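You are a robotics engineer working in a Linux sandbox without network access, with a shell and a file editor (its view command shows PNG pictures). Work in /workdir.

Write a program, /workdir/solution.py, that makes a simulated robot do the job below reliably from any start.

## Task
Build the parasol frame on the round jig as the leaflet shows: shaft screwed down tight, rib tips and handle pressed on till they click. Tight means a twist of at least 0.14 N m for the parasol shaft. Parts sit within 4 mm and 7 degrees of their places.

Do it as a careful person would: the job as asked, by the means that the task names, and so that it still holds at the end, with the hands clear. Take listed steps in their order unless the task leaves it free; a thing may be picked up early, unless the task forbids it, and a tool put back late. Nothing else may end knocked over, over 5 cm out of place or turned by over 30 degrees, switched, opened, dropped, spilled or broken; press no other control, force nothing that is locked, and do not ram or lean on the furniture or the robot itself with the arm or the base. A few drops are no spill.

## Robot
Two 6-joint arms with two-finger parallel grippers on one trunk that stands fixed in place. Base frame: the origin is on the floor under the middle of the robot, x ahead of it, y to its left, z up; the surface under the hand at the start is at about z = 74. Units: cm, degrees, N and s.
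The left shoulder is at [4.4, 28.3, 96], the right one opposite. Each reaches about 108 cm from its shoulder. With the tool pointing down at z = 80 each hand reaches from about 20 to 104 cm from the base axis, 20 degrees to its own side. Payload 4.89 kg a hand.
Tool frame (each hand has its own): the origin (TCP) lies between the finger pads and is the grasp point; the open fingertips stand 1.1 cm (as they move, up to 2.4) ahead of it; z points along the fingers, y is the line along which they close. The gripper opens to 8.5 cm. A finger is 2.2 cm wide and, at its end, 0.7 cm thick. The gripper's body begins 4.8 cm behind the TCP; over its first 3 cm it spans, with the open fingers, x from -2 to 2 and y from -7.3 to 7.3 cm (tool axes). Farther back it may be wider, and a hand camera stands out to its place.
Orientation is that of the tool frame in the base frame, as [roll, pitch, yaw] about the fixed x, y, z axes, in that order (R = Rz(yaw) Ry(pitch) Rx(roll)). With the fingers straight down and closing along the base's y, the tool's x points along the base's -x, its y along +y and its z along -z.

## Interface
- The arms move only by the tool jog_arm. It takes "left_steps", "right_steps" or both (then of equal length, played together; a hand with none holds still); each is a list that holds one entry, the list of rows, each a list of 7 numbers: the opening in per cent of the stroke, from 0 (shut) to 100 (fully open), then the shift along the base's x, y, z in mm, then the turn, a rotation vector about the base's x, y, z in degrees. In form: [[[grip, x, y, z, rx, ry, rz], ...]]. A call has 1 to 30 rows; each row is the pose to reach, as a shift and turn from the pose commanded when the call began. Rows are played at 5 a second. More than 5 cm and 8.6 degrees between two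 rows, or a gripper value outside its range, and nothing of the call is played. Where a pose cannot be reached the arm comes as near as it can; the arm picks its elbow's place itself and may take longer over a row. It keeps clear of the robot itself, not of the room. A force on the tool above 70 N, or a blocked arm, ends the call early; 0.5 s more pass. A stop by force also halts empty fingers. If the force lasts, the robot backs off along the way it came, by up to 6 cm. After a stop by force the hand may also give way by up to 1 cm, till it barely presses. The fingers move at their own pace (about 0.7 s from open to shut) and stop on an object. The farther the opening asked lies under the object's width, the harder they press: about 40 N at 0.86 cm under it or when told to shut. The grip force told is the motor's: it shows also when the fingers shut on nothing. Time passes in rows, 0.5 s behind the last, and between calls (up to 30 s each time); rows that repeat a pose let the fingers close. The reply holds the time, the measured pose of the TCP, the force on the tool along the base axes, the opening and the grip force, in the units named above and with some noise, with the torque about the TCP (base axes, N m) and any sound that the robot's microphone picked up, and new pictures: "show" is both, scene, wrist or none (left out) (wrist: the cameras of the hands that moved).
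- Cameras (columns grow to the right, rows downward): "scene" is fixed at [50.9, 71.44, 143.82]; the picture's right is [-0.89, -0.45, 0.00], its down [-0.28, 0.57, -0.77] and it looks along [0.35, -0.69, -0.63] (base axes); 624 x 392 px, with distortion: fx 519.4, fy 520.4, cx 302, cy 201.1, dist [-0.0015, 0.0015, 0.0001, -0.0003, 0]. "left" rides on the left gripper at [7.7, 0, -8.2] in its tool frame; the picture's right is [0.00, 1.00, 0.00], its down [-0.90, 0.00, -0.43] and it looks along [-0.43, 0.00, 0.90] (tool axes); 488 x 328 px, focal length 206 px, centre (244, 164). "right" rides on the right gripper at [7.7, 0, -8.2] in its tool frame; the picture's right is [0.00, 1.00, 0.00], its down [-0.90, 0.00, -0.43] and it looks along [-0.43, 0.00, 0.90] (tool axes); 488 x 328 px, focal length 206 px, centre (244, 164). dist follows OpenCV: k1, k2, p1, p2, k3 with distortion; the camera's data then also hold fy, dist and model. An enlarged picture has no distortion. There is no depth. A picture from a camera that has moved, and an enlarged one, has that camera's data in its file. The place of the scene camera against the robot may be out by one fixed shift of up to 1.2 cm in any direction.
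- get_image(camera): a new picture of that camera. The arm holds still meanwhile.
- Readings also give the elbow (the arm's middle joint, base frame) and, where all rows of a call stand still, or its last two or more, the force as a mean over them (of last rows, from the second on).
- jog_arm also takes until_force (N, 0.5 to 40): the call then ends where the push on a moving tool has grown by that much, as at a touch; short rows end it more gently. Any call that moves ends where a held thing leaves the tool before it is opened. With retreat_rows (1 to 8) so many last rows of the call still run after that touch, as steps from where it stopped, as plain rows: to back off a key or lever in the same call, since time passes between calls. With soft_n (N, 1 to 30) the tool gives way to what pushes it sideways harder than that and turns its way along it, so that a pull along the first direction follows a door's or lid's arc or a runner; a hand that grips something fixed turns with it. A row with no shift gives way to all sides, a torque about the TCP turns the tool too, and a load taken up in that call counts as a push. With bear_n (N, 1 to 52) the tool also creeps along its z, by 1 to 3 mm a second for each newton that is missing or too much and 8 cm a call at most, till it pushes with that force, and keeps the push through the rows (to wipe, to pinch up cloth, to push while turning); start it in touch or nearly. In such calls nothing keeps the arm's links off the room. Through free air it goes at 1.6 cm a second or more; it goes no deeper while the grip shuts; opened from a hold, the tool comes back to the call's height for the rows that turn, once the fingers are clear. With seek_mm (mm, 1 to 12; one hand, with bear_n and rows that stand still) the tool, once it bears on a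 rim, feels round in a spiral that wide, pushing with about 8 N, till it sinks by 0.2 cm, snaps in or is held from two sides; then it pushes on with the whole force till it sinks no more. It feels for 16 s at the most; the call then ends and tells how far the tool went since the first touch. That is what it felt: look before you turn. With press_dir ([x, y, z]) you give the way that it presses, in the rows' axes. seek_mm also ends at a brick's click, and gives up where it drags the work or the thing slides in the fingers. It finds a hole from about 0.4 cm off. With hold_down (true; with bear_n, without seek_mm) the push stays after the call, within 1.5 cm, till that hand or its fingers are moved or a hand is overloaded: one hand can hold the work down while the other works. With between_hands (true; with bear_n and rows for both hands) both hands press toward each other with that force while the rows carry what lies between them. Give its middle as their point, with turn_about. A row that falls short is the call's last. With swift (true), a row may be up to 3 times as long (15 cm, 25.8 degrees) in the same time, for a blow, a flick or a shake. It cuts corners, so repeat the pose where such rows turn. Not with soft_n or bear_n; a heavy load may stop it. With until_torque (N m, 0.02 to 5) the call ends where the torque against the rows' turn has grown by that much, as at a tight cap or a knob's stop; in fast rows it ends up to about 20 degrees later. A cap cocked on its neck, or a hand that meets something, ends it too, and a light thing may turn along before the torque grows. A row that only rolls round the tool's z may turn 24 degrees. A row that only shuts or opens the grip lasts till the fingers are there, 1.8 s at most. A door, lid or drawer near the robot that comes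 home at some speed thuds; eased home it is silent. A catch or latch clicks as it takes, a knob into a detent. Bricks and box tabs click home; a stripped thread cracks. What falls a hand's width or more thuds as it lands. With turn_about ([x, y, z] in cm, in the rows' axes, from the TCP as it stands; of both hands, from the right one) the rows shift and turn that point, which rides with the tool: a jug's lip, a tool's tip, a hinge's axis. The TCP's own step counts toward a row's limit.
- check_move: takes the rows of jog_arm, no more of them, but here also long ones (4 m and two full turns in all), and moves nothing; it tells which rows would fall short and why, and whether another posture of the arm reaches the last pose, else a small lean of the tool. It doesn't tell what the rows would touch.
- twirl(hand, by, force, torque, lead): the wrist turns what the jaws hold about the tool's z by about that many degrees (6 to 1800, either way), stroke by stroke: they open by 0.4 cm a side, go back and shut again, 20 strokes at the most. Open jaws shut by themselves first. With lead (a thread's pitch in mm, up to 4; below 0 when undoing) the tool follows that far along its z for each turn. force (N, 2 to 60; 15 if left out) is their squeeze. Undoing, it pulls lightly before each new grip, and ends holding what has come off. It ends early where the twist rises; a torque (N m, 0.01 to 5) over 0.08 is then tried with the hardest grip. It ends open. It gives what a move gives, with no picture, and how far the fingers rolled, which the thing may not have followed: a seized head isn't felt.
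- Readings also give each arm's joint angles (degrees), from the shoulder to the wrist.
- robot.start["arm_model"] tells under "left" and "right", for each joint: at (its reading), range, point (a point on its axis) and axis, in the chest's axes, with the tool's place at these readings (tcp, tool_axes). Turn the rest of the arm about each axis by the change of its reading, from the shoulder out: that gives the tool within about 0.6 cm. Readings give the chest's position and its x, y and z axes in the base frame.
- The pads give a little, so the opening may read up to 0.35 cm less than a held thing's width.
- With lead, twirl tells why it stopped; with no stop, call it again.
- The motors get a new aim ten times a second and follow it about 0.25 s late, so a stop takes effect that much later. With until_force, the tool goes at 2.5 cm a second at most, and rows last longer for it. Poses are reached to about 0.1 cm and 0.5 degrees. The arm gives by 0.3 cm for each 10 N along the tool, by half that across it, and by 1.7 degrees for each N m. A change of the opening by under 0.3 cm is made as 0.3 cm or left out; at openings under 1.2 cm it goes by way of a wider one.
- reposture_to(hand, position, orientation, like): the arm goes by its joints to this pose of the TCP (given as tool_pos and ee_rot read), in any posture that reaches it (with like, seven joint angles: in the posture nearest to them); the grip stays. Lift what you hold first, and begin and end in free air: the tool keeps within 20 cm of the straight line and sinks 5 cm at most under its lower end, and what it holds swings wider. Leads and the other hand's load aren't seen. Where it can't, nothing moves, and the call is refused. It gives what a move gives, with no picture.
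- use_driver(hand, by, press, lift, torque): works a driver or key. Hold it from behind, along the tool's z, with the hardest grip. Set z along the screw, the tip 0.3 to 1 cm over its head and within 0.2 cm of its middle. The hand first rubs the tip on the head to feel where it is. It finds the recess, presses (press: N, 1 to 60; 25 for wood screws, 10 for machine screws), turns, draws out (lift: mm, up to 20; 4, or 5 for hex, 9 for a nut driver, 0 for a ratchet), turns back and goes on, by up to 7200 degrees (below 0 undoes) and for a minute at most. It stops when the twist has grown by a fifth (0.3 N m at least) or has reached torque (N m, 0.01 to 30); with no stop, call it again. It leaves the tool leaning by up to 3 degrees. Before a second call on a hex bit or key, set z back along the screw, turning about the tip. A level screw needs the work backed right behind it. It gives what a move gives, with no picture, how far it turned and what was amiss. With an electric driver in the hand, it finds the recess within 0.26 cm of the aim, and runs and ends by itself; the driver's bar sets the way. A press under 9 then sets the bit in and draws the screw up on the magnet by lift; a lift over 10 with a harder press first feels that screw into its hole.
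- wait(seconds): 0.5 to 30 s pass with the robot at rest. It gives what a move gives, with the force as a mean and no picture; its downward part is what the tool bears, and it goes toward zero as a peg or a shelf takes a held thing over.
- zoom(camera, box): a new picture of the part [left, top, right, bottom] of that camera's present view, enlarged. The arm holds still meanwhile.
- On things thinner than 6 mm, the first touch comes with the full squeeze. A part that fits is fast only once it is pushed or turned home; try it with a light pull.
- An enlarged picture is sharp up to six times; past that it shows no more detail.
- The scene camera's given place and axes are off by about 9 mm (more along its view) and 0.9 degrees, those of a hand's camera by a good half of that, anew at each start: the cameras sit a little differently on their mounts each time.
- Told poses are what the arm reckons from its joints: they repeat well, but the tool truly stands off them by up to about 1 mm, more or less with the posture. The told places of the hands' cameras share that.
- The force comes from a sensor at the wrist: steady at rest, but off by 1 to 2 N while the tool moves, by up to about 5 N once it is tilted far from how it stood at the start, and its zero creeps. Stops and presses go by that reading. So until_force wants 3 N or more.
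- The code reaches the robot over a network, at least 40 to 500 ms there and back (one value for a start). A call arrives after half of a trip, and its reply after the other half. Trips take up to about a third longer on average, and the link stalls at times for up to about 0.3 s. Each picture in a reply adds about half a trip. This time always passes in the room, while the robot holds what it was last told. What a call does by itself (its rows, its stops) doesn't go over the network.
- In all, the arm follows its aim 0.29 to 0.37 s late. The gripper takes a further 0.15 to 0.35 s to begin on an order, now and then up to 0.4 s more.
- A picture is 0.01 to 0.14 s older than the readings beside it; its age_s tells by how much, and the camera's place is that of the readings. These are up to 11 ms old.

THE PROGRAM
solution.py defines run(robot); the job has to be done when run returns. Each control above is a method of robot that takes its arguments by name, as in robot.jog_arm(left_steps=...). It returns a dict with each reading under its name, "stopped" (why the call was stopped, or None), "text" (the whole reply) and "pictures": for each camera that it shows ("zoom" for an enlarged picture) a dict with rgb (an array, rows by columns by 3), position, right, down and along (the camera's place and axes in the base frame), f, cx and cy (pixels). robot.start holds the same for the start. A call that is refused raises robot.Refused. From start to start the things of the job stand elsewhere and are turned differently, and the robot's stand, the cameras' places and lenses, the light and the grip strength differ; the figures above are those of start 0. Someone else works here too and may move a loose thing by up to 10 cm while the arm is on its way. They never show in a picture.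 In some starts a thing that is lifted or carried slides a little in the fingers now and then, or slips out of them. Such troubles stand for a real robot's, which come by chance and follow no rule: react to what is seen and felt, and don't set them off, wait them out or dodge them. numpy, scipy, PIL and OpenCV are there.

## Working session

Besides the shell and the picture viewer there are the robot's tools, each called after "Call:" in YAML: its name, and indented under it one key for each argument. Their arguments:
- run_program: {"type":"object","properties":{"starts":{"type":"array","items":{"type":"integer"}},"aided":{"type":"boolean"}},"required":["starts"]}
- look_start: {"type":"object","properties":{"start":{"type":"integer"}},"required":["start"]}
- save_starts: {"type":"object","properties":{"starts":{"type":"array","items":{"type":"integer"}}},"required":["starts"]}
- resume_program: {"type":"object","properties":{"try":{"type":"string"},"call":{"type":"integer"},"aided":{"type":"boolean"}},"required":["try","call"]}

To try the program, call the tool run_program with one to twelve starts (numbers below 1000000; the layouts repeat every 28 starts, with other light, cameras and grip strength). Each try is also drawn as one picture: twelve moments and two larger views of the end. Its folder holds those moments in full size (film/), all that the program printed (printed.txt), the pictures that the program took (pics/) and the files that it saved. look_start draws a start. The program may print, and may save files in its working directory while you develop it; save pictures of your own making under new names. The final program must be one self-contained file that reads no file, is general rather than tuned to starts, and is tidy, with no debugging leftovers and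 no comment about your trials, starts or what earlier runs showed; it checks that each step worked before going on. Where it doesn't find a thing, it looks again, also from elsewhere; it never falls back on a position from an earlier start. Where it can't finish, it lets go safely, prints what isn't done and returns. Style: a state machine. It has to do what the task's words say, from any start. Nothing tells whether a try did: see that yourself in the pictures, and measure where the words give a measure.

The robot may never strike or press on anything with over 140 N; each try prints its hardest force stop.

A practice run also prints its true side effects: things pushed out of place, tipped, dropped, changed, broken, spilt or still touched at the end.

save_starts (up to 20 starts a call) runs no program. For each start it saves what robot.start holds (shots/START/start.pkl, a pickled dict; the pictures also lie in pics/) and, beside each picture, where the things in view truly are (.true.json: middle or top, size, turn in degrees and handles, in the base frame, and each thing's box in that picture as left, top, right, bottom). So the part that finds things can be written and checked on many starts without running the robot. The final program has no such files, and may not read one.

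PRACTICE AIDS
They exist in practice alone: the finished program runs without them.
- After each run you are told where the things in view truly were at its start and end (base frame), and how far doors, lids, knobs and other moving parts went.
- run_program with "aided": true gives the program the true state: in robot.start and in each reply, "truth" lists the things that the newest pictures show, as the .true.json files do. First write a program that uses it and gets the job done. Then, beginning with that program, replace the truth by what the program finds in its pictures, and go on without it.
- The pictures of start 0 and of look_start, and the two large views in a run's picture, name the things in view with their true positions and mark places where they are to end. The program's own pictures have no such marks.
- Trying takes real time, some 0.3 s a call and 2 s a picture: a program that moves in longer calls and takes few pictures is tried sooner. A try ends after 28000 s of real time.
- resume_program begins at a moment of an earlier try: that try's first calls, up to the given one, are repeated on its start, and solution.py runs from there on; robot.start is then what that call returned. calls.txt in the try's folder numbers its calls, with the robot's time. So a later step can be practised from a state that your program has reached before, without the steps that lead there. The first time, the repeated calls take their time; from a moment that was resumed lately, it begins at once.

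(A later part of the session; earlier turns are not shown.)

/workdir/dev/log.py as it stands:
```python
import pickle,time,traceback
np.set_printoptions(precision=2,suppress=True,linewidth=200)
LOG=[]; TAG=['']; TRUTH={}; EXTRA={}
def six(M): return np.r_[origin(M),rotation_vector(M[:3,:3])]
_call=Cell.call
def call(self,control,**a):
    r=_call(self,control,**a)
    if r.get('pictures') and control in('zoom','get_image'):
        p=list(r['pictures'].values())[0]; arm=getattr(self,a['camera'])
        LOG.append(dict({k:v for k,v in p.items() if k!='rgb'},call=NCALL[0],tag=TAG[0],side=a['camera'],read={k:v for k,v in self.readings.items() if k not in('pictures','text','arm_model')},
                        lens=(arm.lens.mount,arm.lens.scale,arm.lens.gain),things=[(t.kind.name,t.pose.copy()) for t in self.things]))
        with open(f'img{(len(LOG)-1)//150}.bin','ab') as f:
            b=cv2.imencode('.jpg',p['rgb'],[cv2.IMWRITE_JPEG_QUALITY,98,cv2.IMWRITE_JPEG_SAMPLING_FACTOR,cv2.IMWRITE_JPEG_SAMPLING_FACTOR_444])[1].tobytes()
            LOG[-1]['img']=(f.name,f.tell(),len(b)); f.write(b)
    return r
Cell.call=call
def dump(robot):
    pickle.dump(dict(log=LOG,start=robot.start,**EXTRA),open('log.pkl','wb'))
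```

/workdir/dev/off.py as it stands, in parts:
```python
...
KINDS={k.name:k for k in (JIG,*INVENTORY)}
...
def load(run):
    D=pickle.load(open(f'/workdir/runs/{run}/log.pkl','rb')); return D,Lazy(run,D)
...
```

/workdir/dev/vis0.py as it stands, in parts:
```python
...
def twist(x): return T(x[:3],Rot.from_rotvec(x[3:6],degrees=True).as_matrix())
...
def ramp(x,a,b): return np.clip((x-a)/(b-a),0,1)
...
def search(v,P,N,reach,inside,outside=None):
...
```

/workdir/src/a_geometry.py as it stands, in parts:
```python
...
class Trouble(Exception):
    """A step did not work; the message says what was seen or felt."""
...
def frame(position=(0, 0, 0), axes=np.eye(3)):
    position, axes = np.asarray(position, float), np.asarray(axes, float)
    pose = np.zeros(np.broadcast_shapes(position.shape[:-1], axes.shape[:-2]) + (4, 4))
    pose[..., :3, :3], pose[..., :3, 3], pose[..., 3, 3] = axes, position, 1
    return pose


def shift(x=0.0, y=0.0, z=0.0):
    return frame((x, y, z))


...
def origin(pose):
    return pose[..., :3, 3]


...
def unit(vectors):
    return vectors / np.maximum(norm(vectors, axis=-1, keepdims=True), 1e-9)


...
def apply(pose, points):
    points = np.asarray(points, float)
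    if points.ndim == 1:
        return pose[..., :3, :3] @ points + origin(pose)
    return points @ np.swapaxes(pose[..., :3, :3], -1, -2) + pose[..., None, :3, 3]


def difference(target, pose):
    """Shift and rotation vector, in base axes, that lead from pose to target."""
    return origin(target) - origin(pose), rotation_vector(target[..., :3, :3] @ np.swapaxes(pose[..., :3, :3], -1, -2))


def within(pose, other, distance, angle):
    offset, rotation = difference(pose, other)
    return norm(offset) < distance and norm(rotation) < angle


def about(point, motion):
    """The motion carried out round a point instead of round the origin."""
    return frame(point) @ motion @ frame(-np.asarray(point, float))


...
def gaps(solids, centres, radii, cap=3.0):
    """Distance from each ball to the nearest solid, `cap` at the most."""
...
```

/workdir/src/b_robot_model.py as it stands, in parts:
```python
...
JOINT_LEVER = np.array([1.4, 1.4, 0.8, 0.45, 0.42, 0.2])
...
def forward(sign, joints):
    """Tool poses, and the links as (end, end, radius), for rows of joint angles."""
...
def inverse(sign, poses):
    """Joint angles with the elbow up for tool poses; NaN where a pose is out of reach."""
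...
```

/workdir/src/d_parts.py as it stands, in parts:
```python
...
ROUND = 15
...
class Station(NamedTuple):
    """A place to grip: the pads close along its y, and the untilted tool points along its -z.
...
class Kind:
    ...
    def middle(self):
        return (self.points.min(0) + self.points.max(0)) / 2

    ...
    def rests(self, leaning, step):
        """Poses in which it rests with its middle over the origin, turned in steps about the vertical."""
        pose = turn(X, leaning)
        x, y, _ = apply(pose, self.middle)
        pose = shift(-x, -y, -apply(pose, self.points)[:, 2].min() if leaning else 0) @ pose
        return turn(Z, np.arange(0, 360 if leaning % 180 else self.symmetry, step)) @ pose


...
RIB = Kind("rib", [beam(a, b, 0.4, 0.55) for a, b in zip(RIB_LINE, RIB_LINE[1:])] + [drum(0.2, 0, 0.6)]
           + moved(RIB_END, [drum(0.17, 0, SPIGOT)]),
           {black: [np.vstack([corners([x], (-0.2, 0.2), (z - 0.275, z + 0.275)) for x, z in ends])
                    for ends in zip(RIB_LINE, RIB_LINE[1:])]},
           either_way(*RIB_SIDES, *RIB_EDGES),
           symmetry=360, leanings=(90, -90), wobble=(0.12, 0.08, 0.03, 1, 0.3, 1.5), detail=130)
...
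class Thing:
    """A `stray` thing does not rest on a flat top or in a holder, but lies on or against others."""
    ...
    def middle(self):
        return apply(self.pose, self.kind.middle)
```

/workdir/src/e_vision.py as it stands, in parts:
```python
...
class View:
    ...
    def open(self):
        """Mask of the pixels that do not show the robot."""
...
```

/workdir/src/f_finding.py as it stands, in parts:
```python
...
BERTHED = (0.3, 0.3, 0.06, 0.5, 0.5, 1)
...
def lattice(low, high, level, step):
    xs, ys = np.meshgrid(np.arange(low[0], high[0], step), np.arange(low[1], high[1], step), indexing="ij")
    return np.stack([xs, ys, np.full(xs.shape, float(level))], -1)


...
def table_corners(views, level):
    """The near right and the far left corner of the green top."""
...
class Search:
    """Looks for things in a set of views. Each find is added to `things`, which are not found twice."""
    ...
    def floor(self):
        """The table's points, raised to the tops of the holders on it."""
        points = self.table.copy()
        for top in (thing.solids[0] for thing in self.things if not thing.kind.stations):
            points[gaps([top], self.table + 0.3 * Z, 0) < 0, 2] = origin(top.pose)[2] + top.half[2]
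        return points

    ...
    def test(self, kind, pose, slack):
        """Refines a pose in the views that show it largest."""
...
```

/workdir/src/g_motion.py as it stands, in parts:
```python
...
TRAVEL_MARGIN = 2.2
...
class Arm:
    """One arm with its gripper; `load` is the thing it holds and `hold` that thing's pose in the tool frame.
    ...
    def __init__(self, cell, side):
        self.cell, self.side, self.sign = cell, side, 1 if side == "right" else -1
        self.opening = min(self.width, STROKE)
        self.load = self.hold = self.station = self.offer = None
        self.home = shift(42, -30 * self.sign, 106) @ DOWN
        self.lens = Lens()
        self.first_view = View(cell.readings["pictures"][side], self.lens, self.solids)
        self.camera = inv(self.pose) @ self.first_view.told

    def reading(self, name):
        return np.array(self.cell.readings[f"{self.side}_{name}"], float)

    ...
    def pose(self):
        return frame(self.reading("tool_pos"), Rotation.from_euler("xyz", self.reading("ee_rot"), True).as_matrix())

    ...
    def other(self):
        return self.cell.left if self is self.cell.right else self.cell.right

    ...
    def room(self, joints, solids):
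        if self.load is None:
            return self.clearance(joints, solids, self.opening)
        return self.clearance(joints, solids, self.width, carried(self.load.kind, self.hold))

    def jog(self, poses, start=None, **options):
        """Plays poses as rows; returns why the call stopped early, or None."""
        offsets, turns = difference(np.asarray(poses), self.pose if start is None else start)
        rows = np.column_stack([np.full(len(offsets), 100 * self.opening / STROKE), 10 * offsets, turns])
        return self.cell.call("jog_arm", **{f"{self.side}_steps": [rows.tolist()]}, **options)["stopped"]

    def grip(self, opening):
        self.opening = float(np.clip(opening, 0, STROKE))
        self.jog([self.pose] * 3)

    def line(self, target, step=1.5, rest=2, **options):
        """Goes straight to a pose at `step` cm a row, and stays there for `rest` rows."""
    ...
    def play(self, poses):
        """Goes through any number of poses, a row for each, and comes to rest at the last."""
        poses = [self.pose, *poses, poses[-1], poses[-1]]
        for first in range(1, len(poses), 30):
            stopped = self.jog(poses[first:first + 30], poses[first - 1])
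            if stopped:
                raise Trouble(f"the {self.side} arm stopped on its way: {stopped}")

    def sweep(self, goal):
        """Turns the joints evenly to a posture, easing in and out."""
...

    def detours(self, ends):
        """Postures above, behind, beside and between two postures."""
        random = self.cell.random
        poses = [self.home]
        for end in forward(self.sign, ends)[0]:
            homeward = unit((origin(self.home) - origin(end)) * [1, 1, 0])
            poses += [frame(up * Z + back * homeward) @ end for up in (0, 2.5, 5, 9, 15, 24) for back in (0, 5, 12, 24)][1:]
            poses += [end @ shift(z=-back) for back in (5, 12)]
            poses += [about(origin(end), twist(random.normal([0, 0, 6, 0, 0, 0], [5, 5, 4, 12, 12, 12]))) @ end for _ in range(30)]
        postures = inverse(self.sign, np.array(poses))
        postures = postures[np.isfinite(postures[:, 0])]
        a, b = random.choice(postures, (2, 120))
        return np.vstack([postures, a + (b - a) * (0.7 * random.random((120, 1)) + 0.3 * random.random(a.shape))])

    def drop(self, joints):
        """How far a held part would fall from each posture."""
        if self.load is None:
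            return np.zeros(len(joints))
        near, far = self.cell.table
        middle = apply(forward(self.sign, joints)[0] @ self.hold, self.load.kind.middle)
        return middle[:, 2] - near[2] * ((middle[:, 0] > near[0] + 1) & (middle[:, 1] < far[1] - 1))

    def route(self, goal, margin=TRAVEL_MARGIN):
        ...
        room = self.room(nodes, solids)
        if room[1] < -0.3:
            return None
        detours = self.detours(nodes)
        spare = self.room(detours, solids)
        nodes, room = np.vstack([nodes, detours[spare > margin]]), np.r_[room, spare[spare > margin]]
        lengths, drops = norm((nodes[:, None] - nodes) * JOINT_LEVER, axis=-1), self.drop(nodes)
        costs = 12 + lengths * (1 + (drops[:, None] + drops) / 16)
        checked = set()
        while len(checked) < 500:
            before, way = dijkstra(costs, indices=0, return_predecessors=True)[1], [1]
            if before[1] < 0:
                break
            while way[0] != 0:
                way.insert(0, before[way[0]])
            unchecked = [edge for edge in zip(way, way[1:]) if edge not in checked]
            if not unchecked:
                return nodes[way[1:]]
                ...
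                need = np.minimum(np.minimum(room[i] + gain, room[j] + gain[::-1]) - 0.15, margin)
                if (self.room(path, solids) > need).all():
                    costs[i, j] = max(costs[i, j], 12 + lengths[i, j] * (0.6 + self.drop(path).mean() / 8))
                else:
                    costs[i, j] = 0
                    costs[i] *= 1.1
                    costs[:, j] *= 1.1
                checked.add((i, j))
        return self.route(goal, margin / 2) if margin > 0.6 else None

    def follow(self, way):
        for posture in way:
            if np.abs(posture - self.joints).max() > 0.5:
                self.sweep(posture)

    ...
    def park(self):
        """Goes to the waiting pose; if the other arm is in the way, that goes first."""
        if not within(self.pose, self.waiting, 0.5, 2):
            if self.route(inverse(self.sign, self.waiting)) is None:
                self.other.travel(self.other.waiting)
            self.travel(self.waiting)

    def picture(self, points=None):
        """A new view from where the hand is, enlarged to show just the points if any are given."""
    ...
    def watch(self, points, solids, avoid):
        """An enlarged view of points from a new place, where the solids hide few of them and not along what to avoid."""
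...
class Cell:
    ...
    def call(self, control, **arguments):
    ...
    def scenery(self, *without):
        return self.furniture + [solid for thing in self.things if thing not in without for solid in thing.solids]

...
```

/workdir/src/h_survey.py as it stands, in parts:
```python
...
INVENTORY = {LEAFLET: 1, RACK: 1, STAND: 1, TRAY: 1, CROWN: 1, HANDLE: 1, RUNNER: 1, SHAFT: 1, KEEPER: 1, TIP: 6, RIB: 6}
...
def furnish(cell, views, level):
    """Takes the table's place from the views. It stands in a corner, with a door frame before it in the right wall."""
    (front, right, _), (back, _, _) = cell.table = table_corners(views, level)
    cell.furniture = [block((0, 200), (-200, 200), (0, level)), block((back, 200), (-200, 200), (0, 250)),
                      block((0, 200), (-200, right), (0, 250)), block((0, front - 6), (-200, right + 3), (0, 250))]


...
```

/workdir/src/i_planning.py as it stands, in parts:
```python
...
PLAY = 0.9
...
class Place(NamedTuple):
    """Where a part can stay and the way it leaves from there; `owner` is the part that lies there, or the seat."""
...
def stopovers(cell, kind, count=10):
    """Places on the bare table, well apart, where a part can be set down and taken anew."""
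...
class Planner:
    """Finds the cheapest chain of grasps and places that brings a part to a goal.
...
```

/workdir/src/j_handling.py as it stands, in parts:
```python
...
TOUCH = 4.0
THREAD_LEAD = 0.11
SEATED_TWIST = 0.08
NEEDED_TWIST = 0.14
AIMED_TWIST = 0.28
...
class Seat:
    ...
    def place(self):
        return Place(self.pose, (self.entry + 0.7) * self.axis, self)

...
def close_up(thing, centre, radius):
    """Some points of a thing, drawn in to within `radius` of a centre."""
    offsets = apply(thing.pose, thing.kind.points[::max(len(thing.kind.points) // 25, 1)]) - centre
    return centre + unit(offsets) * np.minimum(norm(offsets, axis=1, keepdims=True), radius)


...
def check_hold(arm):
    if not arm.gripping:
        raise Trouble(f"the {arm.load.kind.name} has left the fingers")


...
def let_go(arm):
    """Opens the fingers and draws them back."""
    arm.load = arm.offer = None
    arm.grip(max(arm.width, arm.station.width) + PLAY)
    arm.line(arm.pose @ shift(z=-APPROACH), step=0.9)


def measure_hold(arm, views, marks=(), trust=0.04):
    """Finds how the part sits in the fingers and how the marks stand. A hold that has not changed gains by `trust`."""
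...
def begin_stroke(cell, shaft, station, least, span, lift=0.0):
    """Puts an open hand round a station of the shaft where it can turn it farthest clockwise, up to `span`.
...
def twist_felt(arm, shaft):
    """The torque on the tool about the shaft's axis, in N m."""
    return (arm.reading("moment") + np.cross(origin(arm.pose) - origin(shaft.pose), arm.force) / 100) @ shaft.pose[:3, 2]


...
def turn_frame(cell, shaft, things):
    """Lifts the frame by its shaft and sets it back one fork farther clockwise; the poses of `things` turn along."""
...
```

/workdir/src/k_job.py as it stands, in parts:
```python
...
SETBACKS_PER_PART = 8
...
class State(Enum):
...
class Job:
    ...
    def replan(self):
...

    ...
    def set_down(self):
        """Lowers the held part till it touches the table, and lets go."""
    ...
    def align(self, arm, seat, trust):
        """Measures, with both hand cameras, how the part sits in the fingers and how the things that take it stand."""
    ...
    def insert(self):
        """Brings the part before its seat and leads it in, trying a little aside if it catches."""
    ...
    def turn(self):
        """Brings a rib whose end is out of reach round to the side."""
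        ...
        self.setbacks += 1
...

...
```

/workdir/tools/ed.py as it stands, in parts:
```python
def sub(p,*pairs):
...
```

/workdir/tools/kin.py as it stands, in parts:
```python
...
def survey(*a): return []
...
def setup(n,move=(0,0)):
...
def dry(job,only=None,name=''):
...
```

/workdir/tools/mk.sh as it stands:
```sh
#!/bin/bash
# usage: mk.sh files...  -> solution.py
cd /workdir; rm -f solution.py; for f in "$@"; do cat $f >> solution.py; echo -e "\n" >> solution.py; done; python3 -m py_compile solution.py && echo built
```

```bash
cd /workdir && cat tools/kin.py tools/e
```

```text
"""kinematic dry run of planning + routes"""
exec(open('/workdir/dev/off.py').read())
LAY=pickle.load(open('/workdir/tmp/lay.pkl','rb'))
class Fake:
    class Refused(Exception): pass
    def __init__(s,n):
        s.start=pickle.load(open(f'/workdir/shots/{n}/start.pkl','rb')); s.r=dict(s.start); s.calls=0
    def jog_arm(s,**a):
        s.calls+=1
        for side,sg in(('left',-1),('right',1)):
            if side+'_steps' in a:
                rows=np.array(a[side+'_steps'][0]); assert len(rows)<=30
                P0=frame(s.r[side+'_tool_pos'],Rotation.from_euler('xyz',s.r[side+'_ee_rot'],True).as_matrix()); prev=P0
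                for row in rows:
                    P=about(origin(P0),twist(np.r_[row[1:4]/10,row[4:]]))@P0
                    d,r=difference(P,prev); prev=P
                    if norm(d)>5 or norm(r)>8.6: raise s.Refused(f'step {norm(d)} {norm(r)}')
                    q=inverse(sg,P); s.top=max(getattr(s,'top',0),P[2,3])
                    if not np.isfinite(q[0]): print('   UNREACH',side,six(P)); break
                else:
                    s.r[side+'_tool_pos']=origin(P); s.r[side+'_ee_rot']=Rotation.from_matrix(P[:3,:3]).as_euler('xyz',True); s.r[side+'_joint angles']=np.insert(q,2,0)
                s.r[side+'_gripper_width']=rows[-1,0]*.085; s.r['t']+=len(rows)/5+1
        return dict(s.r,stopped=None)

Arm.picture=lambda s,p=None:type('V',(),dict(pose=s.pose@s.camera))
Arm.gripping=property(lambda s:bool(s.load))
def match(k,p,*a,**kw): return Guess(k,p,RESTING,support=1)
def measure_hold(*a,**k): pass
def refine(gs,*a,**k):
    for g in gs: g.support=1
def take(arm,part,grasp,target):
    arm.line(target); arm.grip(grasp.station.width); arm.load,arm.station,arm.hold=part,grasp.station,inv(grasp.pose)
def feel_in(arm,seat,target): arm.line(target); arm.cell.clicks=1; return True
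def press_home(*a): pass
def survey(*a): return []
def run_down(c,s): arm,t=begin_stroke(c,s,SHAFT.stations[-1],30,200); arm.play(t); let_go(arm)
def tighten(c,s): arm,t=begin_stroke(c,s,Station(shift(z=2.8),2.0),30,60); arm.play(t); let_go(arm); return 1
def _sd(self):
    arm,_,_,end=self.leg; arm.other.park(); arm.travel(frame(end.way_out)@end.pose@inv(arm.hold)); arm.line(end.pose@inv(arm.hold)); let_go(arm); return State.PLAN
Job.set_down=_sd; Job.orient=lambda s:State.MAKE_ROOM
SETBACKS_PER_PART=2
def setup(n,move=(0,0)):
    rb=Fake(n%28); job=Job(rb); c=job.cell
    c.things=[Thing(KINDS[k],shift(*move)@p) for k,p in LAY[n]]; jig=job.jig.part=next(t for t in c.things if t.kind is JIG)
    x,y,z=origin(jig.pose); globals()['table_corners']=lambda v,l:(np.array([x-21,y-60,z]),np.array([x+37.5,y+60,z])); furnish(c,None,z)
    return job
def dry(job,only=None,name=''):
    c=job.cell; out=[]; t0=time.time(); jig=job.jig.part
    def plan():
        while only and job.empty_seats and job.empty_seats[0].kind.name not in only:
            s=job.empty_seats[0]; p=job.loose[0]; p.pose=s.pose; s.part=p; job.tight=True
        return Job.plan(job)
    def pick():
        arm,g,start,end=job.leg; K=start.owner.kind
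        to="%.0f"%heading(apply(end.pose,K.middle)-jig.middle) if isinstance(end.owner,Seat) else 'pass' if end.owner else 'table'
        out.append(f'{K.name[-4:]}:{arm.side[0]}{[i for i,s in enumerate(K.stations) if s is g.station][0]} {lean(start.pose@g.pose):.0f}>{lean(end.pose@g.pose):.0f} e{inverse(arm.sign,end.pose@g.pose)[2]:.0f} {to}')
        return Job.pick(job)
    job.turn=lambda:(Job.turn(job),out.append("TURN"))[0]
    job.plan,job.pick=plan,pick; job.run()
    print(f'== {name} jig {origin(jig.pose)[:2].round()} t={c.readings["t"]:.0f} cpu={time.time()-t0:.0f}',' | '.join(out),flush=True)
def top(c,hl=None,ctr=None,span=50,S=8):
    im=np.full((span*S,span*S,3),235,'u1'); ctr=hl.middle if ctr is None else ctr
    px=lambda P:np.rint(np.stack([ctr[1]-P[:,1],ctr[0]-P[:,0]],1)*S+span*S/2).astype('i4')
    So=[(vertices(s),t is hl) for t in c.things for s in t.solids]
    for V,h in sorted(So,key=lambda v:v[0][:,2].max()+100*v[1]):
        z=np.clip((V[:,2].max()-74)/12,0,1); cv2.fillConvexPoly(im,cv2.convexHull(px(V)),(0,0,255) if h else (int(220-100*z),int(220-220*z),int(200-200*z)))
    return im
if __name__=='__main__':
    for a in sys.argv[2:]:
        n,*mv=map(int,a.split(',')); dry(setup(n,mv or (0,0)),None if sys.argv[1]=='all' else sys.argv[1].split(','),a)
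#!/bin/bash
(echo "import sys; sys.path.insert(0,'/workdir/tools'); from ed import sub"; cat) | python3 -
```

```bash
cd /workdir && cat > tmp/rb1.py <<'E'
src=open('tools/kin.py').read().split("if __name__")[0]; exec(src)
P=[]; _r=Arm.route
def route(s,goal,margin=TRAVEL_MARGIN):
    if margin==TRAVEL_MARGIN:
        c=s.cell; P.append(dict(side=s.side,goal=goal,read={k:v for k,v in c.readings.items() if k not in('pictures',)},things=[(t.kind.name,t.pose.copy()) for t in c.things],table=c.table,arms=[(a.opening,a.load and c.things.index(a.load),a.hold,a.offer) for a in c.arms]))
    return _r(s,goal,margin)
Arm.route=route
for n in sys.argv[2:]: dry(setup(int(n)),None,n)
pickle.dump(P,open(sys.argv[1],'wb'))
E
(OMP_NUM_THREADS=1 python tmp/rb1.py tmp/rb_a.pkl 0 2 4 | cut -c1-90) & (OMP_NUM_THREADS=1 python tmp/rb1.py tmp/rb_b.pkl 5 8 11 | cut -c1-90); wait
```

```text
The parasol frame is built.
== 5 jig [82. -9.] t=957 cpu=50 rown:r0 20>20 e71 -9 | rib:r2 10>10 e48 30 | rib:l2 10>10 
The parasol frame is built.
== 8 jig [87.  1.] t=931 cpu=46 rown:r2 10>10 e40 83 | rib:l2 30>30 e37 -90 | rib:l2 30>30
The parasol frame is built.
== 11 jig [ 87. -14.] t=952 cpu=57 rown:r2 0>0 e46 -154 | rib:l2 40>40 e25 -30 | rib:r2 40
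The parasol frame is built.
== 0 jig [82.  1.] t=934 cpu=63 rown:l1 0>0 e44 -110 | rib:l2 10>10 e34 -30 | rib:l2 10>10
The parasol frame is built.
== 2 jig [82. -9.] t=997 cpu=67 rown:r1 0>0 e55 176 | rib:l2 30>30 e44 -30 | rib:r2 20>20 
The parasol frame is built.
== 4 jig [92. -4.] t=1055 cpu=45 rown:r1 20>20 e40 -113 | rib:l2 40>40 e31 -30 | rib:r2 40
```

```bash
cd /workdir && cat > tmp/rb2.py <<'E'
src=open('tools/kin.py').read().split("if __name__")[0]; exec(src)
P=sum((pickle.load(open(f'tmp/rb_{x}.pkl','rb')) for x in 'ab'),[])
job=setup(0); c=job.cell
def put(p):
    c.readings.update(p['read']); c.things=[Thing(KINDS[n],q) for n,q in p['things']]; globals()['table_corners']=lambda v,l:p['table']; furnish(c,None,p['table'][0][2])
    for a,(o,l,h,f) in zip(c.arms,p['arms']): a.opening,a.load,a.hold,a.offer=o,None if l is None else c.things[l],h,f
    return getattr(c,p['side'])
if len(sys.argv)>2: exec(open(sys.argv[2]).read())
_r=Arm.route; M=[]
def route(s,goal,margin=TRAVEL_MARGIN): M.append(margin); return _r(s,goal,margin)
Arm.route=route
R={}
for i,p in enumerate(P):
    arm=put(p)
    if (arm.load is not None)!=(sys.argv[1]=='load') or (not arm.load and i%2): continue
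    t0=time.process_time(); w=arm.route(p['goal']); dt=time.process_time()-t0
    if w is None: r=[1,0,dt,np.nan,np.nan,np.nan,np.nan,np.nan]
    else:
        n=np.vstack([arm.joints,w]); path=np.vstack([np.linspace(a,b,30) for a,b in zip(n,n[1:])]); xyz=origin(forward(arm.sign,path)[0]); ds=norm(np.diff(xyz,axis=0),axis=1); d=arm.drop(path)[1:]
        r=[0,M[-1]<2,dt,ds.sum(),len(w),(d*ds).sum()/max(ds.sum(),1e-6),d.max(),(d*ds).sum()]
    R.setdefault(arm.load.kind.name if arm.load else '-',[]).append(r)
print('fail lowmargin cpu length legs meandrop maxdrop exposure')
for k,v in R.items(): print(k,len(v),np.nanmean(v,0))
E
(OMP_NUM_THREADS=1 python tmp/rb2.py load) & (OMP_NUM_THREADS=1 python tmp/rb2.py free); wait
```

```text
fail lowmargin cpu length legs meandrop maxdrop exposure
- 267 [ 0.    0.    0.03 47.32  1.46  0.    0.    0.  ]
fail lowmargin cpu length legs meandrop maxdrop exposure
crown 6 [  0.     0.     0.08  31.13   3.     9.05  11.15 286.55]
rib 39 [  0.     0.     0.08  37.76   2.79  11.3   13.36 428.97]
keeper disc 6 [  0.     0.     0.07  42.57   2.83   9.84  12.22 422.33]
shaft 6 [  0.     0.     0.02  37.19   1.17  13.5   15.4  502.5 ]
runner 6 [  0.     0.     0.04  43.02   3.    15.46  24.76 654.67]
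handle 7 [  0.     0.14   0.4   45.29   3.29  15.4   25.63 689.68]
rib tip 72 [  0.     0.     0.17  33.57   2.5    8.57  10.97 348.67]
```

```bash
cd /workdir && tools/e <<'E'
sub('g_', ('    def detours(self, ends):','    def drop(self, joints):'), '''    def detours(self, ends):
        """Postures above, behind, beside and between two postures."""
        random = self.cell.random
        poses = [self.home]
        for end in forward(self.sign, ends)[0]:
            homeward = unit((origin(self.home) - origin(end)) * [1, 1, 0])
            poses += [frame(up * Z + back * homeward) @ end for up in (0, 2.5, 5, 9, 15, 24) for back in (0, 5, 12, 24)][1:]
            poses += [end @ shift(z=-back) for back in (5, 12)]
            poses += [about(origin(end), twist(random.normal([0, 0, 6, 0, 0, 0], [5, 5, 4, 12, 12, 12]))) @ end for _ in range(30)]
        between = forward(self.sign, np.linspace(*ends, 100))[0]
        postures = inverse(self.sign, np.vstack([poses, frame(random.normal([0, 0, 5], [8, 8, 5], (100, 3))) @ between]))
        postures = postures[np.isfinite(postures[:, 0])]
        a, b = random.choice(postures, (2, 100))
        return np.vstack([postures, a + (b - a) * (0.7 * random.random((100, 1)) + 0.3 * random.random(a.shape))])

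''')
sub('g_', ('        checked = set()\n','        return self.route(goal, margin / 2)'), '''        checked = np.zeros(costs.shape, bool)
        while checked.sum() < 400:
            before, way = dijkstra(costs, indices=0, return_predecessors=True)[1], [1]
            if before[1] < 0:
                break
            while way[0] != 0:
                way.insert(0, before[way[0]])
            unchecked = [edge for edge in zip(way, way[1:]) if not checked[edge]]
            if not unchecked:
                return nodes[way[1:]]
            for i, j in unchecked:
                checked[i, j] = True
                shares = np.linspace(0, 1, int(lengths[i, j] / 1.3) + 5)
                path = nodes[i] + np.outer(shares, nodes[j] - nodes[i])
                gain = margin * lengths[i, j] / 30 * shares
                lack = np.minimum(np.minimum(room[i] + gain, room[j] + gain[::-1]) - 0.15, margin) - self.room(path, solids)
                if lack.max() < 0:
                    costs[i, j] = 12 + lengths[i, j] * (1 + self.drop(path).mean() / 8)
                else:
                    away = norm((nodes - path[lack.argmax()]) * JOINT_LEVER, axis=1)
                    passing = np.sqrt(np.abs(away[:, None] + away - lengths) * lengths / 2)
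                    costs *= 1 + 0.4 * np.exp(-passing / 8) * ~checked
                    costs[i, j] = 0
''')
E
cat tools/ed.py; grep -n "def route" -A6 src/g_motion.py | head -8; (OMP_NUM_THREADS=1 python tmp/rb2.py load) & (OMP_NUM_THREADS=1 python tmp/rb2.py free; python tmp/r84.py); wait
```

```text
def sub(p,*pairs):
    import glob
    p=glob.glob('/workdir/src/'+p+'*')[0] if not p.startswith('/') else p; s=open(p).read()
    for a,b in zip(pairs[::2],pairs[1::2]):
        if isinstance(a,tuple):
            assert s.count(a[0])==1,(a[0],s.count(a[0])); i=s.index(a[0]); j=s.index(a[1],i+1) if a[1] else len(s); s=s[:i]+b+s[j:]
        else:
            assert s.count(a)==1,(a,s.count(a)); s=s.replace(a,b)
    open(p,'w').write(s)
156:    def route(self, goal, margin=TRAVEL_MARGIN):
157-        """Postures that lead to the goal clear of everything known, by a roadmap that is checked lazily.
158-
159-        A held part is kept low over the table.
160-        """
161-        solids = self.cell.obstacles(self)
162-        nodes = np.array([self.joints, goal])
fail lowmargin cpu length legs meandrop maxdrop exposure
- 267 [ 0.    0.    0.03 47.74  1.38  0.    0.    0.  ]
0 [3. 3.] [[66.0, -20.0, 81.0], [63.0, -13.0, 83.0], [67.0, -4.0, 97.0], [89.0, 28.0, 87.0], [89.0, 34.0, 85.0]] 0.5
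30 [3. 3.] [[66.0, -18.0, 89.0], [62.0, -9.0, 98.0], [67.0, 25.0, 89.0], [89.0, 32.0, 86.0], [90.0, 26.0, 81.0]] 0.5
60 [3. 3.] [[63.0, -13.0, 105.0], [67.0, 25.0, 95.0], [67.0, 25.0, 82.0], [92.0, 24.0, 85.0]] 0.5
90 [3.  2.4] [[67.0, -18.0, 87.0], [67.0, 1.0, 92.0], [67.0, 25.0, 82.0], [83.0, 33.0, 87.0]] 0.5
120 [3.   2.48] [[63.0, -13.0, 90.0], [77.0, 16.0, 88.0], [77.0, 31.0, 84.0], [97.0, 29.0, 82.0]] 0.4
150 [3. 3.] [[68.0, -18.0, 86.0], [63.0, 10.0, 93.0], [83.0, 32.0, 90.0], [87.0, 26.0, 83.0]] 0.5
210 [3. 3.] [[63.0, -13.0, 90.0], [71.0, 5.0, 88.0], [87.0, 18.0, 87.0]] 0.4
240 [3. 3.] [[66.0, -20.0, 81.0], [65.0, -8.0, 93.0], [67.0, 25.0, 85.0], [83.0, 27.0, 87.0]] 0.4
270 [3.  2.4] [[63.0, -13.0, 96.0], [67.0, 2.0, 91.0], [85.0, 17.0, 89.0], [88.0, 25.0, 85.0]] 0.4
300 [3.   2.48] [[64.0, -19.0, 80.0], [63.0, -13.0, 96.0], [68.0, 25.0, 89.0], [89.0, 26.0, 83.0]] 0.4
330 [3. 3.] [[64.0, -22.0, 85.0], [63.0, -13.0, 96.0], [71.0, 8.0, 88.0], [67.0, 25.0, 82.0], [92.0, 29.0, 84.0]] 0.4
fail lowmargin cpu length legs meandrop maxdrop exposure
crown 6 [  0.     0.     0.08  44.91   3.67   8.    10.16 356.62]
rib 39 [  0.     0.     0.11  44.55   3.51  11.08  13.71 498.88]
keeper disc 6 [  0.     0.     0.11  61.77   4.17  10.13  16.29 638.97]
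shaft 6 [  0.     0.     0.02  36.71   1.33  13.58  15.41 498.47]
runner 6 [  0.     0.     0.05  44.29   3.5   15.85  25.73 693.18]
handle 7 [  0.     0.     0.12  54.67   3.43  16.97  28.86 939.16]
rib tip 72 [  0.     0.     0.08  39.15   2.76   7.49  10.51 357.6 ]
```

```bash
cd /workdir && tools/e <<'E'
sub('g_', ('    def drop(self, joints):','    def route(self'), '''    def drop(self, joints):
        """How far a held part would fall from each posture, given that near the table's edge it may reach the floor."""
        if self.load is None:
            return np.zeros(len(joints))
        (front, _, level), (_, left, _) = self.cell.table
        x, y, z = apply(forward(self.sign, joints)[0] @ self.hold, self.load.kind.middle).T
        return z - level + level * ramp(np.minimum(x - front, left - y), 9, -2) ** 3

''', '0.4 * np.exp(-passing / 8)', '0.12 * np.exp(-passing / 6)','        A held part is kept low over the table.\n','        A held part is kept low over the table and away from its edge.\n')
E
sed -i 's/d=arm.drop(path)\[1:\]/d=(xyz[1:,2]-76)/' tmp/rb2.py; (OMP_NUM_THREADS=1 python tmp/rb2.py load) & (OMP_NUM_THREADS=1 python tmp/rb2.py free; python tmp/r84.py); wait
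```

```text
fail lowmargin cpu length legs meandrop maxdrop exposure
- 267 [   0.      0.      0.03   47.18    1.36   22.08   27.17 1117.1 ]
fail lowmargin cpu length legs meandrop maxdrop exposure
crown 6 [  0.     0.     0.11  31.65   3.5    7.61   9.65 234.74]
rib 39 [  0.     0.     0.13  36.75   3.15   8.55  10.62 319.23]
keeper disc 6 [  0.     0.     0.1   44.05   3.     9.06  12.14 399.36]
shaft 6 [  0.     0.     0.02  36.45   1.17  17.62  19.39 645.35]
runner 6 [  0.     0.     0.06  42.39   3.33  14.97  25.06 618.4 ]
handle 7 [  0.     0.     0.18  50.12   4.    14.72  24.62 720.27]
rib tip 72 [  0.     0.     0.13  34.66   2.65   7.15   9.27 290.49]
0 [3. 3.] [[70.0, -19.0, 83.0], [71.0, -2.0, 92.0], [79.0, 23.0, 89.0], [90.0, 31.0, 82.0]] 0.8
30 [3. 3.] [[72.0, -5.0, 89.0], [70.0, 5.0, 94.0], [79.0, 23.0, 89.0], [90.0, 26.0, 81.0]] 1.0
60 [3. 3.] [[68.0, -4.0, 90.0], [75.0, 16.0, 84.0], [78.0, 17.0, 89.0], [94.0, 31.0, 86.0]] 0.7
90 [3.  2.4] [[69.0, -5.0, 88.0], [66.0, 1.0, 91.0], [73.0, 21.0, 82.0], [79.0, 23.0, 85.0], [87.0, 25.0, 86.0]] 0.9
120 [3.   2.48] [[70.0, -14.0, 83.0], [73.0, -2.0, 98.0], [67.0, 25.0, 82.0], [77.0, 31.0, 84.0], [91.0, 35.0, 86.0]] 1.1
150 [3. 3.] [[70.0, -6.0, 88.0], [67.0, 25.0, 89.0], [84.0, 33.0, 84.0], [92.0, 20.0, 81.0]] 1.2
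210 [3. 3.] [[71.0, -17.0, 85.0], [70.0, -4.0, 89.0], [71.0, 5.0, 88.0], [87.0, 18.0, 87.0]] 0.7
240 [3. 3.] [[67.0, -19.0, 92.0], [67.0, 25.0, 85.0], [87.0, 29.0, 84.0]] 0.9
270 [3.  2.4] [[73.0, -8.0, 88.0], [70.0, -4.0, 87.0], [69.0, 4.0, 91.0], [83.0, 27.0, 87.0]] 0.6
300 [3.   2.48] [[66.0, -16.0, 81.0], [69.0, -6.0, 91.0], [67.0, 25.0, 85.0], [71.0, 21.0, 83.0], [86.0, 22.0, 95.0]] 0.8
330 [3. 3.] [[69.0, -10.0, 88.0], [71.0, 8.0, 88.0], [79.0, 23.0, 89.0], [92.0, 29.0, 84.0]] 0.8
```

```bash
cd /workdir && tools/e <<'E'
sub('g_', 'TRAVEL_MARGIN = 2.2\n', 'TOUCH = 4.0\nTRAVEL_MARGIN = 2.2\n',
('    def play(self, poses):','    def sweep(self, goal):'), '''    def play(self, poses):
        """Goes through any number of poses, a row for each, and comes to rest at the last.

        A held part may have slid in the fingers, so the arm feels for a touch and draws the part back from it.
        """
        poses = np.array([self.pose, *poses, poses[-1], poses[-1]])
        guard = {"until_force": 2 * TOUCH} if self.load else {}
        for first in range(1, len(poses), 30):
            if stopped := self.jog(poses[first:first + 30], poses[first - 1], **guard):
                if self.load and self.gripping:
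                    offsets, turns = difference(poses, self.pose)
                    reached = (norm(offsets, axis=1) + norm(turns, axis=1) / 2).argmin()
                    self.line(poses[max(reached - 1, 0)], step=0.5)
                raise Trouble(f"the {self.side} arm stopped on its way: {stopped}")

''')
sub('j_', 'TOUCH = 4.0\n','HOVER = 4.0\n',
'''                  for x, z in ((0, 0), (-0.9, 0), (0.9, 0), (0, 0.9)) for pitch in (-32, -20, -10, 0, 10, 20, 32)]
''','''                  for x, z in ((0, 0), (-0.9, 0), (0.9, 0), (0, 0.9)) for pitch in (-45, -32, -20, -10, 0, 10, 20, 32, 45)]
        poses += [part.pose @ shift(z=-sag) for sag in np.arange(0.8, part.kind.radius, 0.8)]
''',
'''def feel_in(arm, seat, target):''','''def inspect_hold(arm):
    """Looks at the held part with both hand cameras, to find how it sits in the fingers."""
    part = arm.load
    check_hold(arm)
    points = close_up(part, part.middle, 10)
    points = np.vstack([points, points - 2 * Z])
    own = arm.picture(points)
    avoid = [unit(part.middle - origin(own.pose)), arm.pose[:3, 0], arm.pose[:3, 2]]
    measure_hold(arm, [own, arm.other.watch(points, arm.cell.scenery(part) + arm.solids, avoid)])


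def feel_in(arm, seat, target):''',
('    turns = (len(tools) - 1) / 60\n','def turn_frame('), '''    turns, firm_strokes = (len(tools) - 1) / 60, 0
    for _ in range(int(10 / turns)):
        arm.grip(0)
        arm.play(frame(np.outer(np.linspace(0, -THREAD_LEAD * turns, len(tools)), Z)) @ tools)
        firm_strokes += ease_off(arm, shaft) > SEATED_TWIST
        if firm_strokes == 2:
            return let_go(arm)
        arm.play(tools[::-1])
    raise Trouble("the shaft turns without seating")


def tighten(cell, shaft):
    """Turns the shaft on by its nut, in small steps; returns the twist that it took."""
    arm, tools = begin_stroke(cell, shaft, Station(shift(z=2.8), 2.0), 30, 60)
    tools = about(origin(shaft.pose), turn(shaft.pose[:3, 2], -np.arange(0, 6 * len(tools) - 5, 3))) @ tools[0]
    for _ in range(5):
        rest = twist_felt(arm, shaft)
        arm.grip(0)
        for step in range(1, len(tools)):
            arm.jog([tools[step]] * 3, tools[step - 1])
            if twist_felt(arm, shaft) - rest > AIMED_TWIST:
                break
        felt = ease_off(arm, shaft)
        if felt > (NEEDED_TWIST + AIMED_TWIST) / 2:
            break
        arm.play(tools[step::-1])
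    let_go(arm)
    return felt


''',
'''def run_down(cell, shaft):''','''def ease_off(arm, shaft):
    """Opens the fingers round the shaft; returns the twist that this takes off it."""
    def steady_twist():
        return np.mean([arm.cell.call("wait", seconds=0.5) and twist_felt(arm, shaft) for _ in range(3)])

    loaded = steady_twist()
    arm.grip(arm.station.width + 2 * PLAY)
    return loaded - steady_twist()


def run_down(cell, shaft):''')
sub('i_', ('def stopovers(','class Planner:'), '''def stopovers(cell, part, count=10):
    """Places on the bare table, well apart, where a part can be set down and taken anew."""
    kind, (near, far) = part.kind, cell.table
    spots = lattice(near + [6, 14, 0], far - [22, 14, 0], near[2], 2.0).reshape(-1, 3)
    loads = [arm.load for arm in cell.arms]
    room = gaps([solid for thing in cell.things if thing not in loads for solid in thing.solids], spots + 0.5 * Z, 0, cap=15)
    costs = np.where(room > kind.radius + 2.5, np.maximum(8 - room, 0) / 5 + ramp(spots[:, 0] - near[0], 14, 4), np.inf)
    places = []
    while count and np.isfinite(costs.min()):
        best, count = np.argmin(costs + norm(spots - (near + far) / 2, axis=1) / 40), count - 1
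        spot, cost = spots[best], costs[best] + norm(spots[best] - part.middle) / 25
        places += [Place(frame(spot) @ rest, cost=cost) for rest in kind.rests(kind.leanings[0], ROUND)]
        places += [Place(frame(spot) @ rest, cost=cost + 0.5) for leaning in kind.leanings[1:]
                   for rest in kind.rests(leaning, 2 * ROUND)]
        costs[norm(spots - spot, axis=1) < 9] = np.inf
    return places


''')
E
grep -n "stopovers" src/*.py tmp/t4.py dev/*.py
```

```text
src/i_planning.py:1:# ---------------------------------------------------------------- choosing grips and stopovers
src/i_planning.py:51:def stopovers(cell, part, count=10):
src/k_job.py:112:            legs = (Planner(cell, kind, starts, stopovers(cell, kind), [goal]).first_leg for goal in goals)
src/k_job.py:303:            self.leg = Planner(self.cell, self.part.kind, [], [], stopovers(self.cell, self.part.kind)).first_leg
```

```bash
cd /workdir && tools/e <<'E'
sub('j_', ('def twist_felt(arm, shaft):','def run_down('), '''def twist_felt(arm, shaft):
    """The torque on the tool about the shaft's axis in N m, as the mean of a few readings."""
    torques = []
    for _ in range(3):
        arm.cell.call("wait", seconds=0.5)
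        torques.append(arm.reading("moment") + np.cross(origin(arm.pose) - origin(shaft.pose), arm.force) / 100)
    return np.mean(torques, 0) @ shaft.pose[:3, 2]


def ease_off(arm, shaft):
    """Opens the fingers round the shaft; returns the twist that this takes off it."""
    loaded = twist_felt(arm, shaft)
    arm.grip(arm.station.width + 2 * PLAY)
    return loaded - twist_felt(arm, shaft)


''')
sub('k_', '    OFFER = auto()\n','    OFFER = auto()\n    HOVER = auto()\n',
'            legs = (Planner(cell, kind, starts, stopovers(cell, kind), [goal]).first_leg for goal in goals)\n',
'            between = stopovers(cell, starts[0].owner if starts else self.part)\n            legs = (Planner(cell, kind, starts, between, [goal]).first_leg for goal in goals)\n',
'stopovers(self.cell, self.part.kind)','stopovers(self.cell, self.part)',
'State.INSERT if isinstance(owner, Seat)','State.HOVER if isinstance(owner, Seat)',
('        arm.park()\n        check_hold(arm)\n','    def align(self'), '''        arm.park()
        inspect_hold(arm)
        self.part.stray = True
        return self.replan()

    def hover(self):
        """Stops well above the seat with a long part, whose end sinks far if it slides, and looks at it there."""
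        arm, _, _, end = self.leg
        planned = arm.hold
        above = frame(end.way_out + HOVER_HEIGHT * Z) @ end.pose @ inv(planned)
        arm.other.park()
        if self.part.kind.radius > HOVER_HEIGHT and not within(arm.pose, above, HOVER_HEIGHT + 1, 20):
            if (way := arm.way_to(above)) is not None:
                arm.follow(way)
                inspect_hold(arm)
        return State.INSERT if same_hold(arm.hold, planned) else self.replan()

''',
'                if not within(inv(arm.hold), inv(planned), 1.2, 7):\n','                if not same_hold(arm.hold, planned):\n',
'''        if self.cell.holder:
            return State.PLAN
        return State.SURVEY if self.jig.part else State.ORIENT
''','''        if self.cell.holder:
            return State.INSPECT
        return State.SURVEY if self.jig.part else State.ORIENT

    def inspect(self):
        """Finds how a part sits in the fingers after a setback. After several it is set down, to be taken anew."""
        if int(self.setbacks) == SETBACKS_PER_PART // 2 and self.plan_rest():
            return State.SET_DOWN
        inspect_hold(self.cell.holder)
        return State.PLAN

    def plan_rest(self):
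        """Plans a leg that brings the held part to the bare table."""
        self.leg = Planner(self.cell, self.part.kind, [], [], stopovers(self.cell, self.part)).first_leg
        return self.leg
''',
'    RECOVER = auto()\n','    RECOVER = auto()\n    INSPECT = auto()\n',
'''            self.leg = Planner(self.cell, self.part.kind, [], [], stopovers(self.cell, self.part)).first_leg
            if self.leg:
                return self.set_down()''','''            if self.plan_rest():
                return self.set_down()''',
'A part that is still held is planned for anew, any other is looked for.','A part that is not held any more is looked for.',
'''        for seat, part in itertools.product(self.empty_seats, self.loose):''','''        for rib in self.ribs:
            rib.part = rib.part if rib.part in self.cell.things else None
        for seat, part in itertools.product(self.empty_seats, self.loose):''')
sub('j_','HOVER = 4.0','HOVER_HEIGHT = 4.0','def draw_out(arm, way):','''def same_hold(hold, other):
    return within(inv(hold), inv(other), 1.2, 7)


def draw_out(arm, way):''')
sub('g_', '''    def travel(self, target):
        goal = inverse(self.sign, target)
        way = self.route(goal) if np.isfinite(goal[0]) else None
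        if way is None:''','''    def way_to(self, target):
        goal = inverse(self.sign, target)
        return self.route(goal) if np.isfinite(goal[0]) else None

    def travel(self, target):
        if (way := self.way_to(target)) is None:''','self.route(inverse(self.sign, self.waiting)) is None','self.way_to(self.waiting) is None')
E
cat tools/st.py; cat > tmp/v1.py <<'E'
exec(open('dev/off.py').read())
for run in sys.argv[1:]:
    D,V=load(run); L=D['log']
    ends=[i for i in range(len(L)) if L[i]['tag']=='survey' and (i+1==len(L) or L[i+1]['tag']!='survey')]
    for e in ends[1:5]:
        b=e
        while L[b-1]['tag']=='survey' and e-b<25: b-=1
        views=V[b:e+1]; things=V[e].things; jig=things[0]; table=table_corners(views,jig.pose[2,3]); out=[]
        for t in things:
            if t.kind is RIB and norm(origin(t.pose)[:2]-jig.middle[:2])<2.5:
                g=Search(views,table,[x for x in things if x is not t]).test(RIB,t.pose,BERTHED); out.append('%.2f/%.1f'%(g.support,g.seen))
        print(run,e,out)
E
python tmp/v1.py 021_start88 021_start89 021_start92 021_start87
```

```text
import sys,re,glob,numpy as np
from collections import defaultdict
sup=defaultdict(list); tries=defaultdict(list)
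for f in sorted(glob.glob(f'/workdir/runs/{sys.argv[1]}*/trace.txt')):
    n=f.split('/')[-2].split('start')[1]; txt=open(f).read(); out=[]
    for b in re.split(r'\n(?=[A-Z_]+ call)',txt):
        st,call=b.split()[0],b.split()[2]
        F=[(m[0],float(m[1]),np.array(m[3].split(),float)) for m in re.findall(r'fit (.*?) sup (\S+) seen (\S+) d \[(.*?)\]',b)]
        if not F: continue
        k=F[0][0]; H=[x for x in F if x[0]==k]
        if st=='INSERT':
            h=H[:2]; sup[st,k].append(max(x[1] for x in h)); d=h[-1][2]; t=len(re.findall(r' uf .*stopped',b)); tries[k].append(t)
            if np.abs(d[:3]).max()>.25 or np.abs(d[3:]).max()>3.5 or t>2: out.append(f'{k}@{call} {h[0][1]}/{h[-1][1]} {d.round(1).tolist()} stops{t}')
        elif st in('CHECK','PICK'): sup[st,k].append(max(x[1] for x in H))
    if out: print(n,' | '.join(out).replace(',',''))
for k,v in sorted(sup.items()): print(k,np.sort(v)[:4],np.median(v).round(2))
021_start88 139 ['0.05/5.4', '0.80/4.0']
021_start88 274 ['0.08/5.4', '0.76/3.1', '0.73/4.9']
021_start88 301 ['0.10/5.4', '0.91/4.0', '0.64/4.3']
021_start88 328 ['0.04/5.4', '0.64/3.9', '0.83/4.0']
021_start89 113 ['0.62/4.1', '0.75/3.7', '0.91/4.5', '0.84/3.9', '0.90/4.9', '0.62/5.0']
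021_start89 169 ['0.51/3.1', '0.51/2.7', '0.70/4.0', '0.90/4.4', '0.94/4.8', '0.88/3.6']
021_start89 197 ['0.74/4.0', '0.77/4.2', '0.81/3.1', '0.89/5.2', '0.90/4.7', '0.84/3.6']
021_start89 325 ['0.56/4.2', '0.64/3.6', '0.91/3.6', '0.82/5.1', '0.93/4.4', '0.76/3.9']
021_start92 108 ['0.84/3.8', '0.73/3.5', '0.71/4.0', '0.76/4.5', '0.72/3.8']
021_start92 136 ['0.60/4.0', '0.69/2.6', '0.84/4.2', '0.77/3.1', '0.86/2.1']
021_start92 220 ['0.45/3.3', '0.77/4.3', '0.70/4.6', '0.92/4.9', '0.72/4.2', '0.85/2.7']
021_start92 247 ['0.93/3.4', '0.89/3.7', '0.94/4.5', '0.91/4.7', '0.82/3.8', '0.93/3.1']
021_start87 78 []
021_start87 179 ['0.97/4.8', '0.73/3.7', '0.84/2.6', '0.94/2.0', '0.87/4.5', '0.92/5.1']
```

```bash
cd /workdir && tools/e <<'E'
sub('f_','''    def has_room(self, guess):''','''    def misses(self, thing):
        """Whether the views show that a known thing has left its place."""
        others = Search(self.views, self.corners, [other for other in self.things if other is not thing])
        guess = others.test(thing.kind, thing.pose, BERTHED)
        return guess.seen > 1 and guess.support < 0.22

    def has_room(self, guess):''')
sub('h_','''    search = Search(views, cell.table, [jig] + fixed)
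    for kind, count in INVENTORY.items():
        for _ in range(count - sum(thing.kind is kind for thing in fixed)):''','''    search = Search(views, cell.table, [jig] + fitted)
    search.things = [thing for thing in search.things if not (thing.kind is RIB and search.misses(thing))]
    for kind, count in INVENTORY.items():
        for _ in range(count - sum(thing.kind is kind for thing in search.things)):''','def survey(cell, jig, fixed,','def survey(cell, jig, fitted,')
E
OMP_NUM_THREADS=1 python tools/kin.py all 4 | cut -c1-900 & OMP_NUM_THREADS=1 python tools/kin.py all 0 | cut -c1-900; wait; tools/mk.sh src/*.py dev/log.py dev/j1.py
```

```text
The parasol frame is built.
== 0 jig [82.  1.] t=1006 cpu=44 rown:l1 0>0 e44 -110 | rib:l2 10>10 e34 -30 | rib:l2 10>10 e39 30 | rib:l2 10>10 e39 -90 | rib:l3 0>0 e64 150 | rib:l2 0>0 e53 90 | rib:l2 0>0 e54 -150 | disc:r0 20>20 e63 70 | haft:r2 10>10 e44 70 | nner:r0 30>30 e65 70 | ndle:r0 17>70 e87 70 |  tip:r1 1>1 e81 table |  tip:r0 1>26 e38 -30 |  tip:l1 15>1 e41 table |  tip:l0 1>26 e41 30 |  tip:r1 1>1 e81 table |  tip:r0 1>22 e52 -90 |  tip:r1 1>1 e81 table |  tip:r0 1>26 e39 90 |  tip:r1 15>1 e80 table |  tip:r0 1>22 e63 -150 |  tip:r1 15>1 e82 table |  tip:r0 1>22 e51 150
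The parasol frame is built.
== 4 jig [92. -4.] t=1150 cpu=47 rown:r1 20>20 e40 -113 | rib:l2 40>40 e31 -30 | rib:r2 40>40 e44 30 | rib:l5 0>0 e34 150 | rib:r2 20>20 e32 -90 | rib:l3 10>10 e43 150 | rib:l3 30>30 e28 90 | rib:l4 10>10 e18 -150 | rib:l2 40>40 e31 -30 | rib:l3 10>10 e43 150 | disc:r0 20>20 e45 67 | haft:r1 20>20 e42 67 | nner:r0 30>30 e49 67 | ndle:r0 16>80 e69 67 |  tip:r1 1>1 e49 table |  tip:r0 21>61 e35 -30 |  tip:r1 1>1 e64 table |  tip:l0 21>61 e21 30 |  tip:r1 1>1 e43 table |  tip:r0 9>19 e53 -90 |  tip:r1 1>1 e49 table |  tip:r0 1>49 e42 90 |  tip:r1 1>1 e49 table |  tip:r0 9>12 e57 -150 |  tip:r1 1>1 e49 table |  tip:r0 9>12 e37 150
built
```

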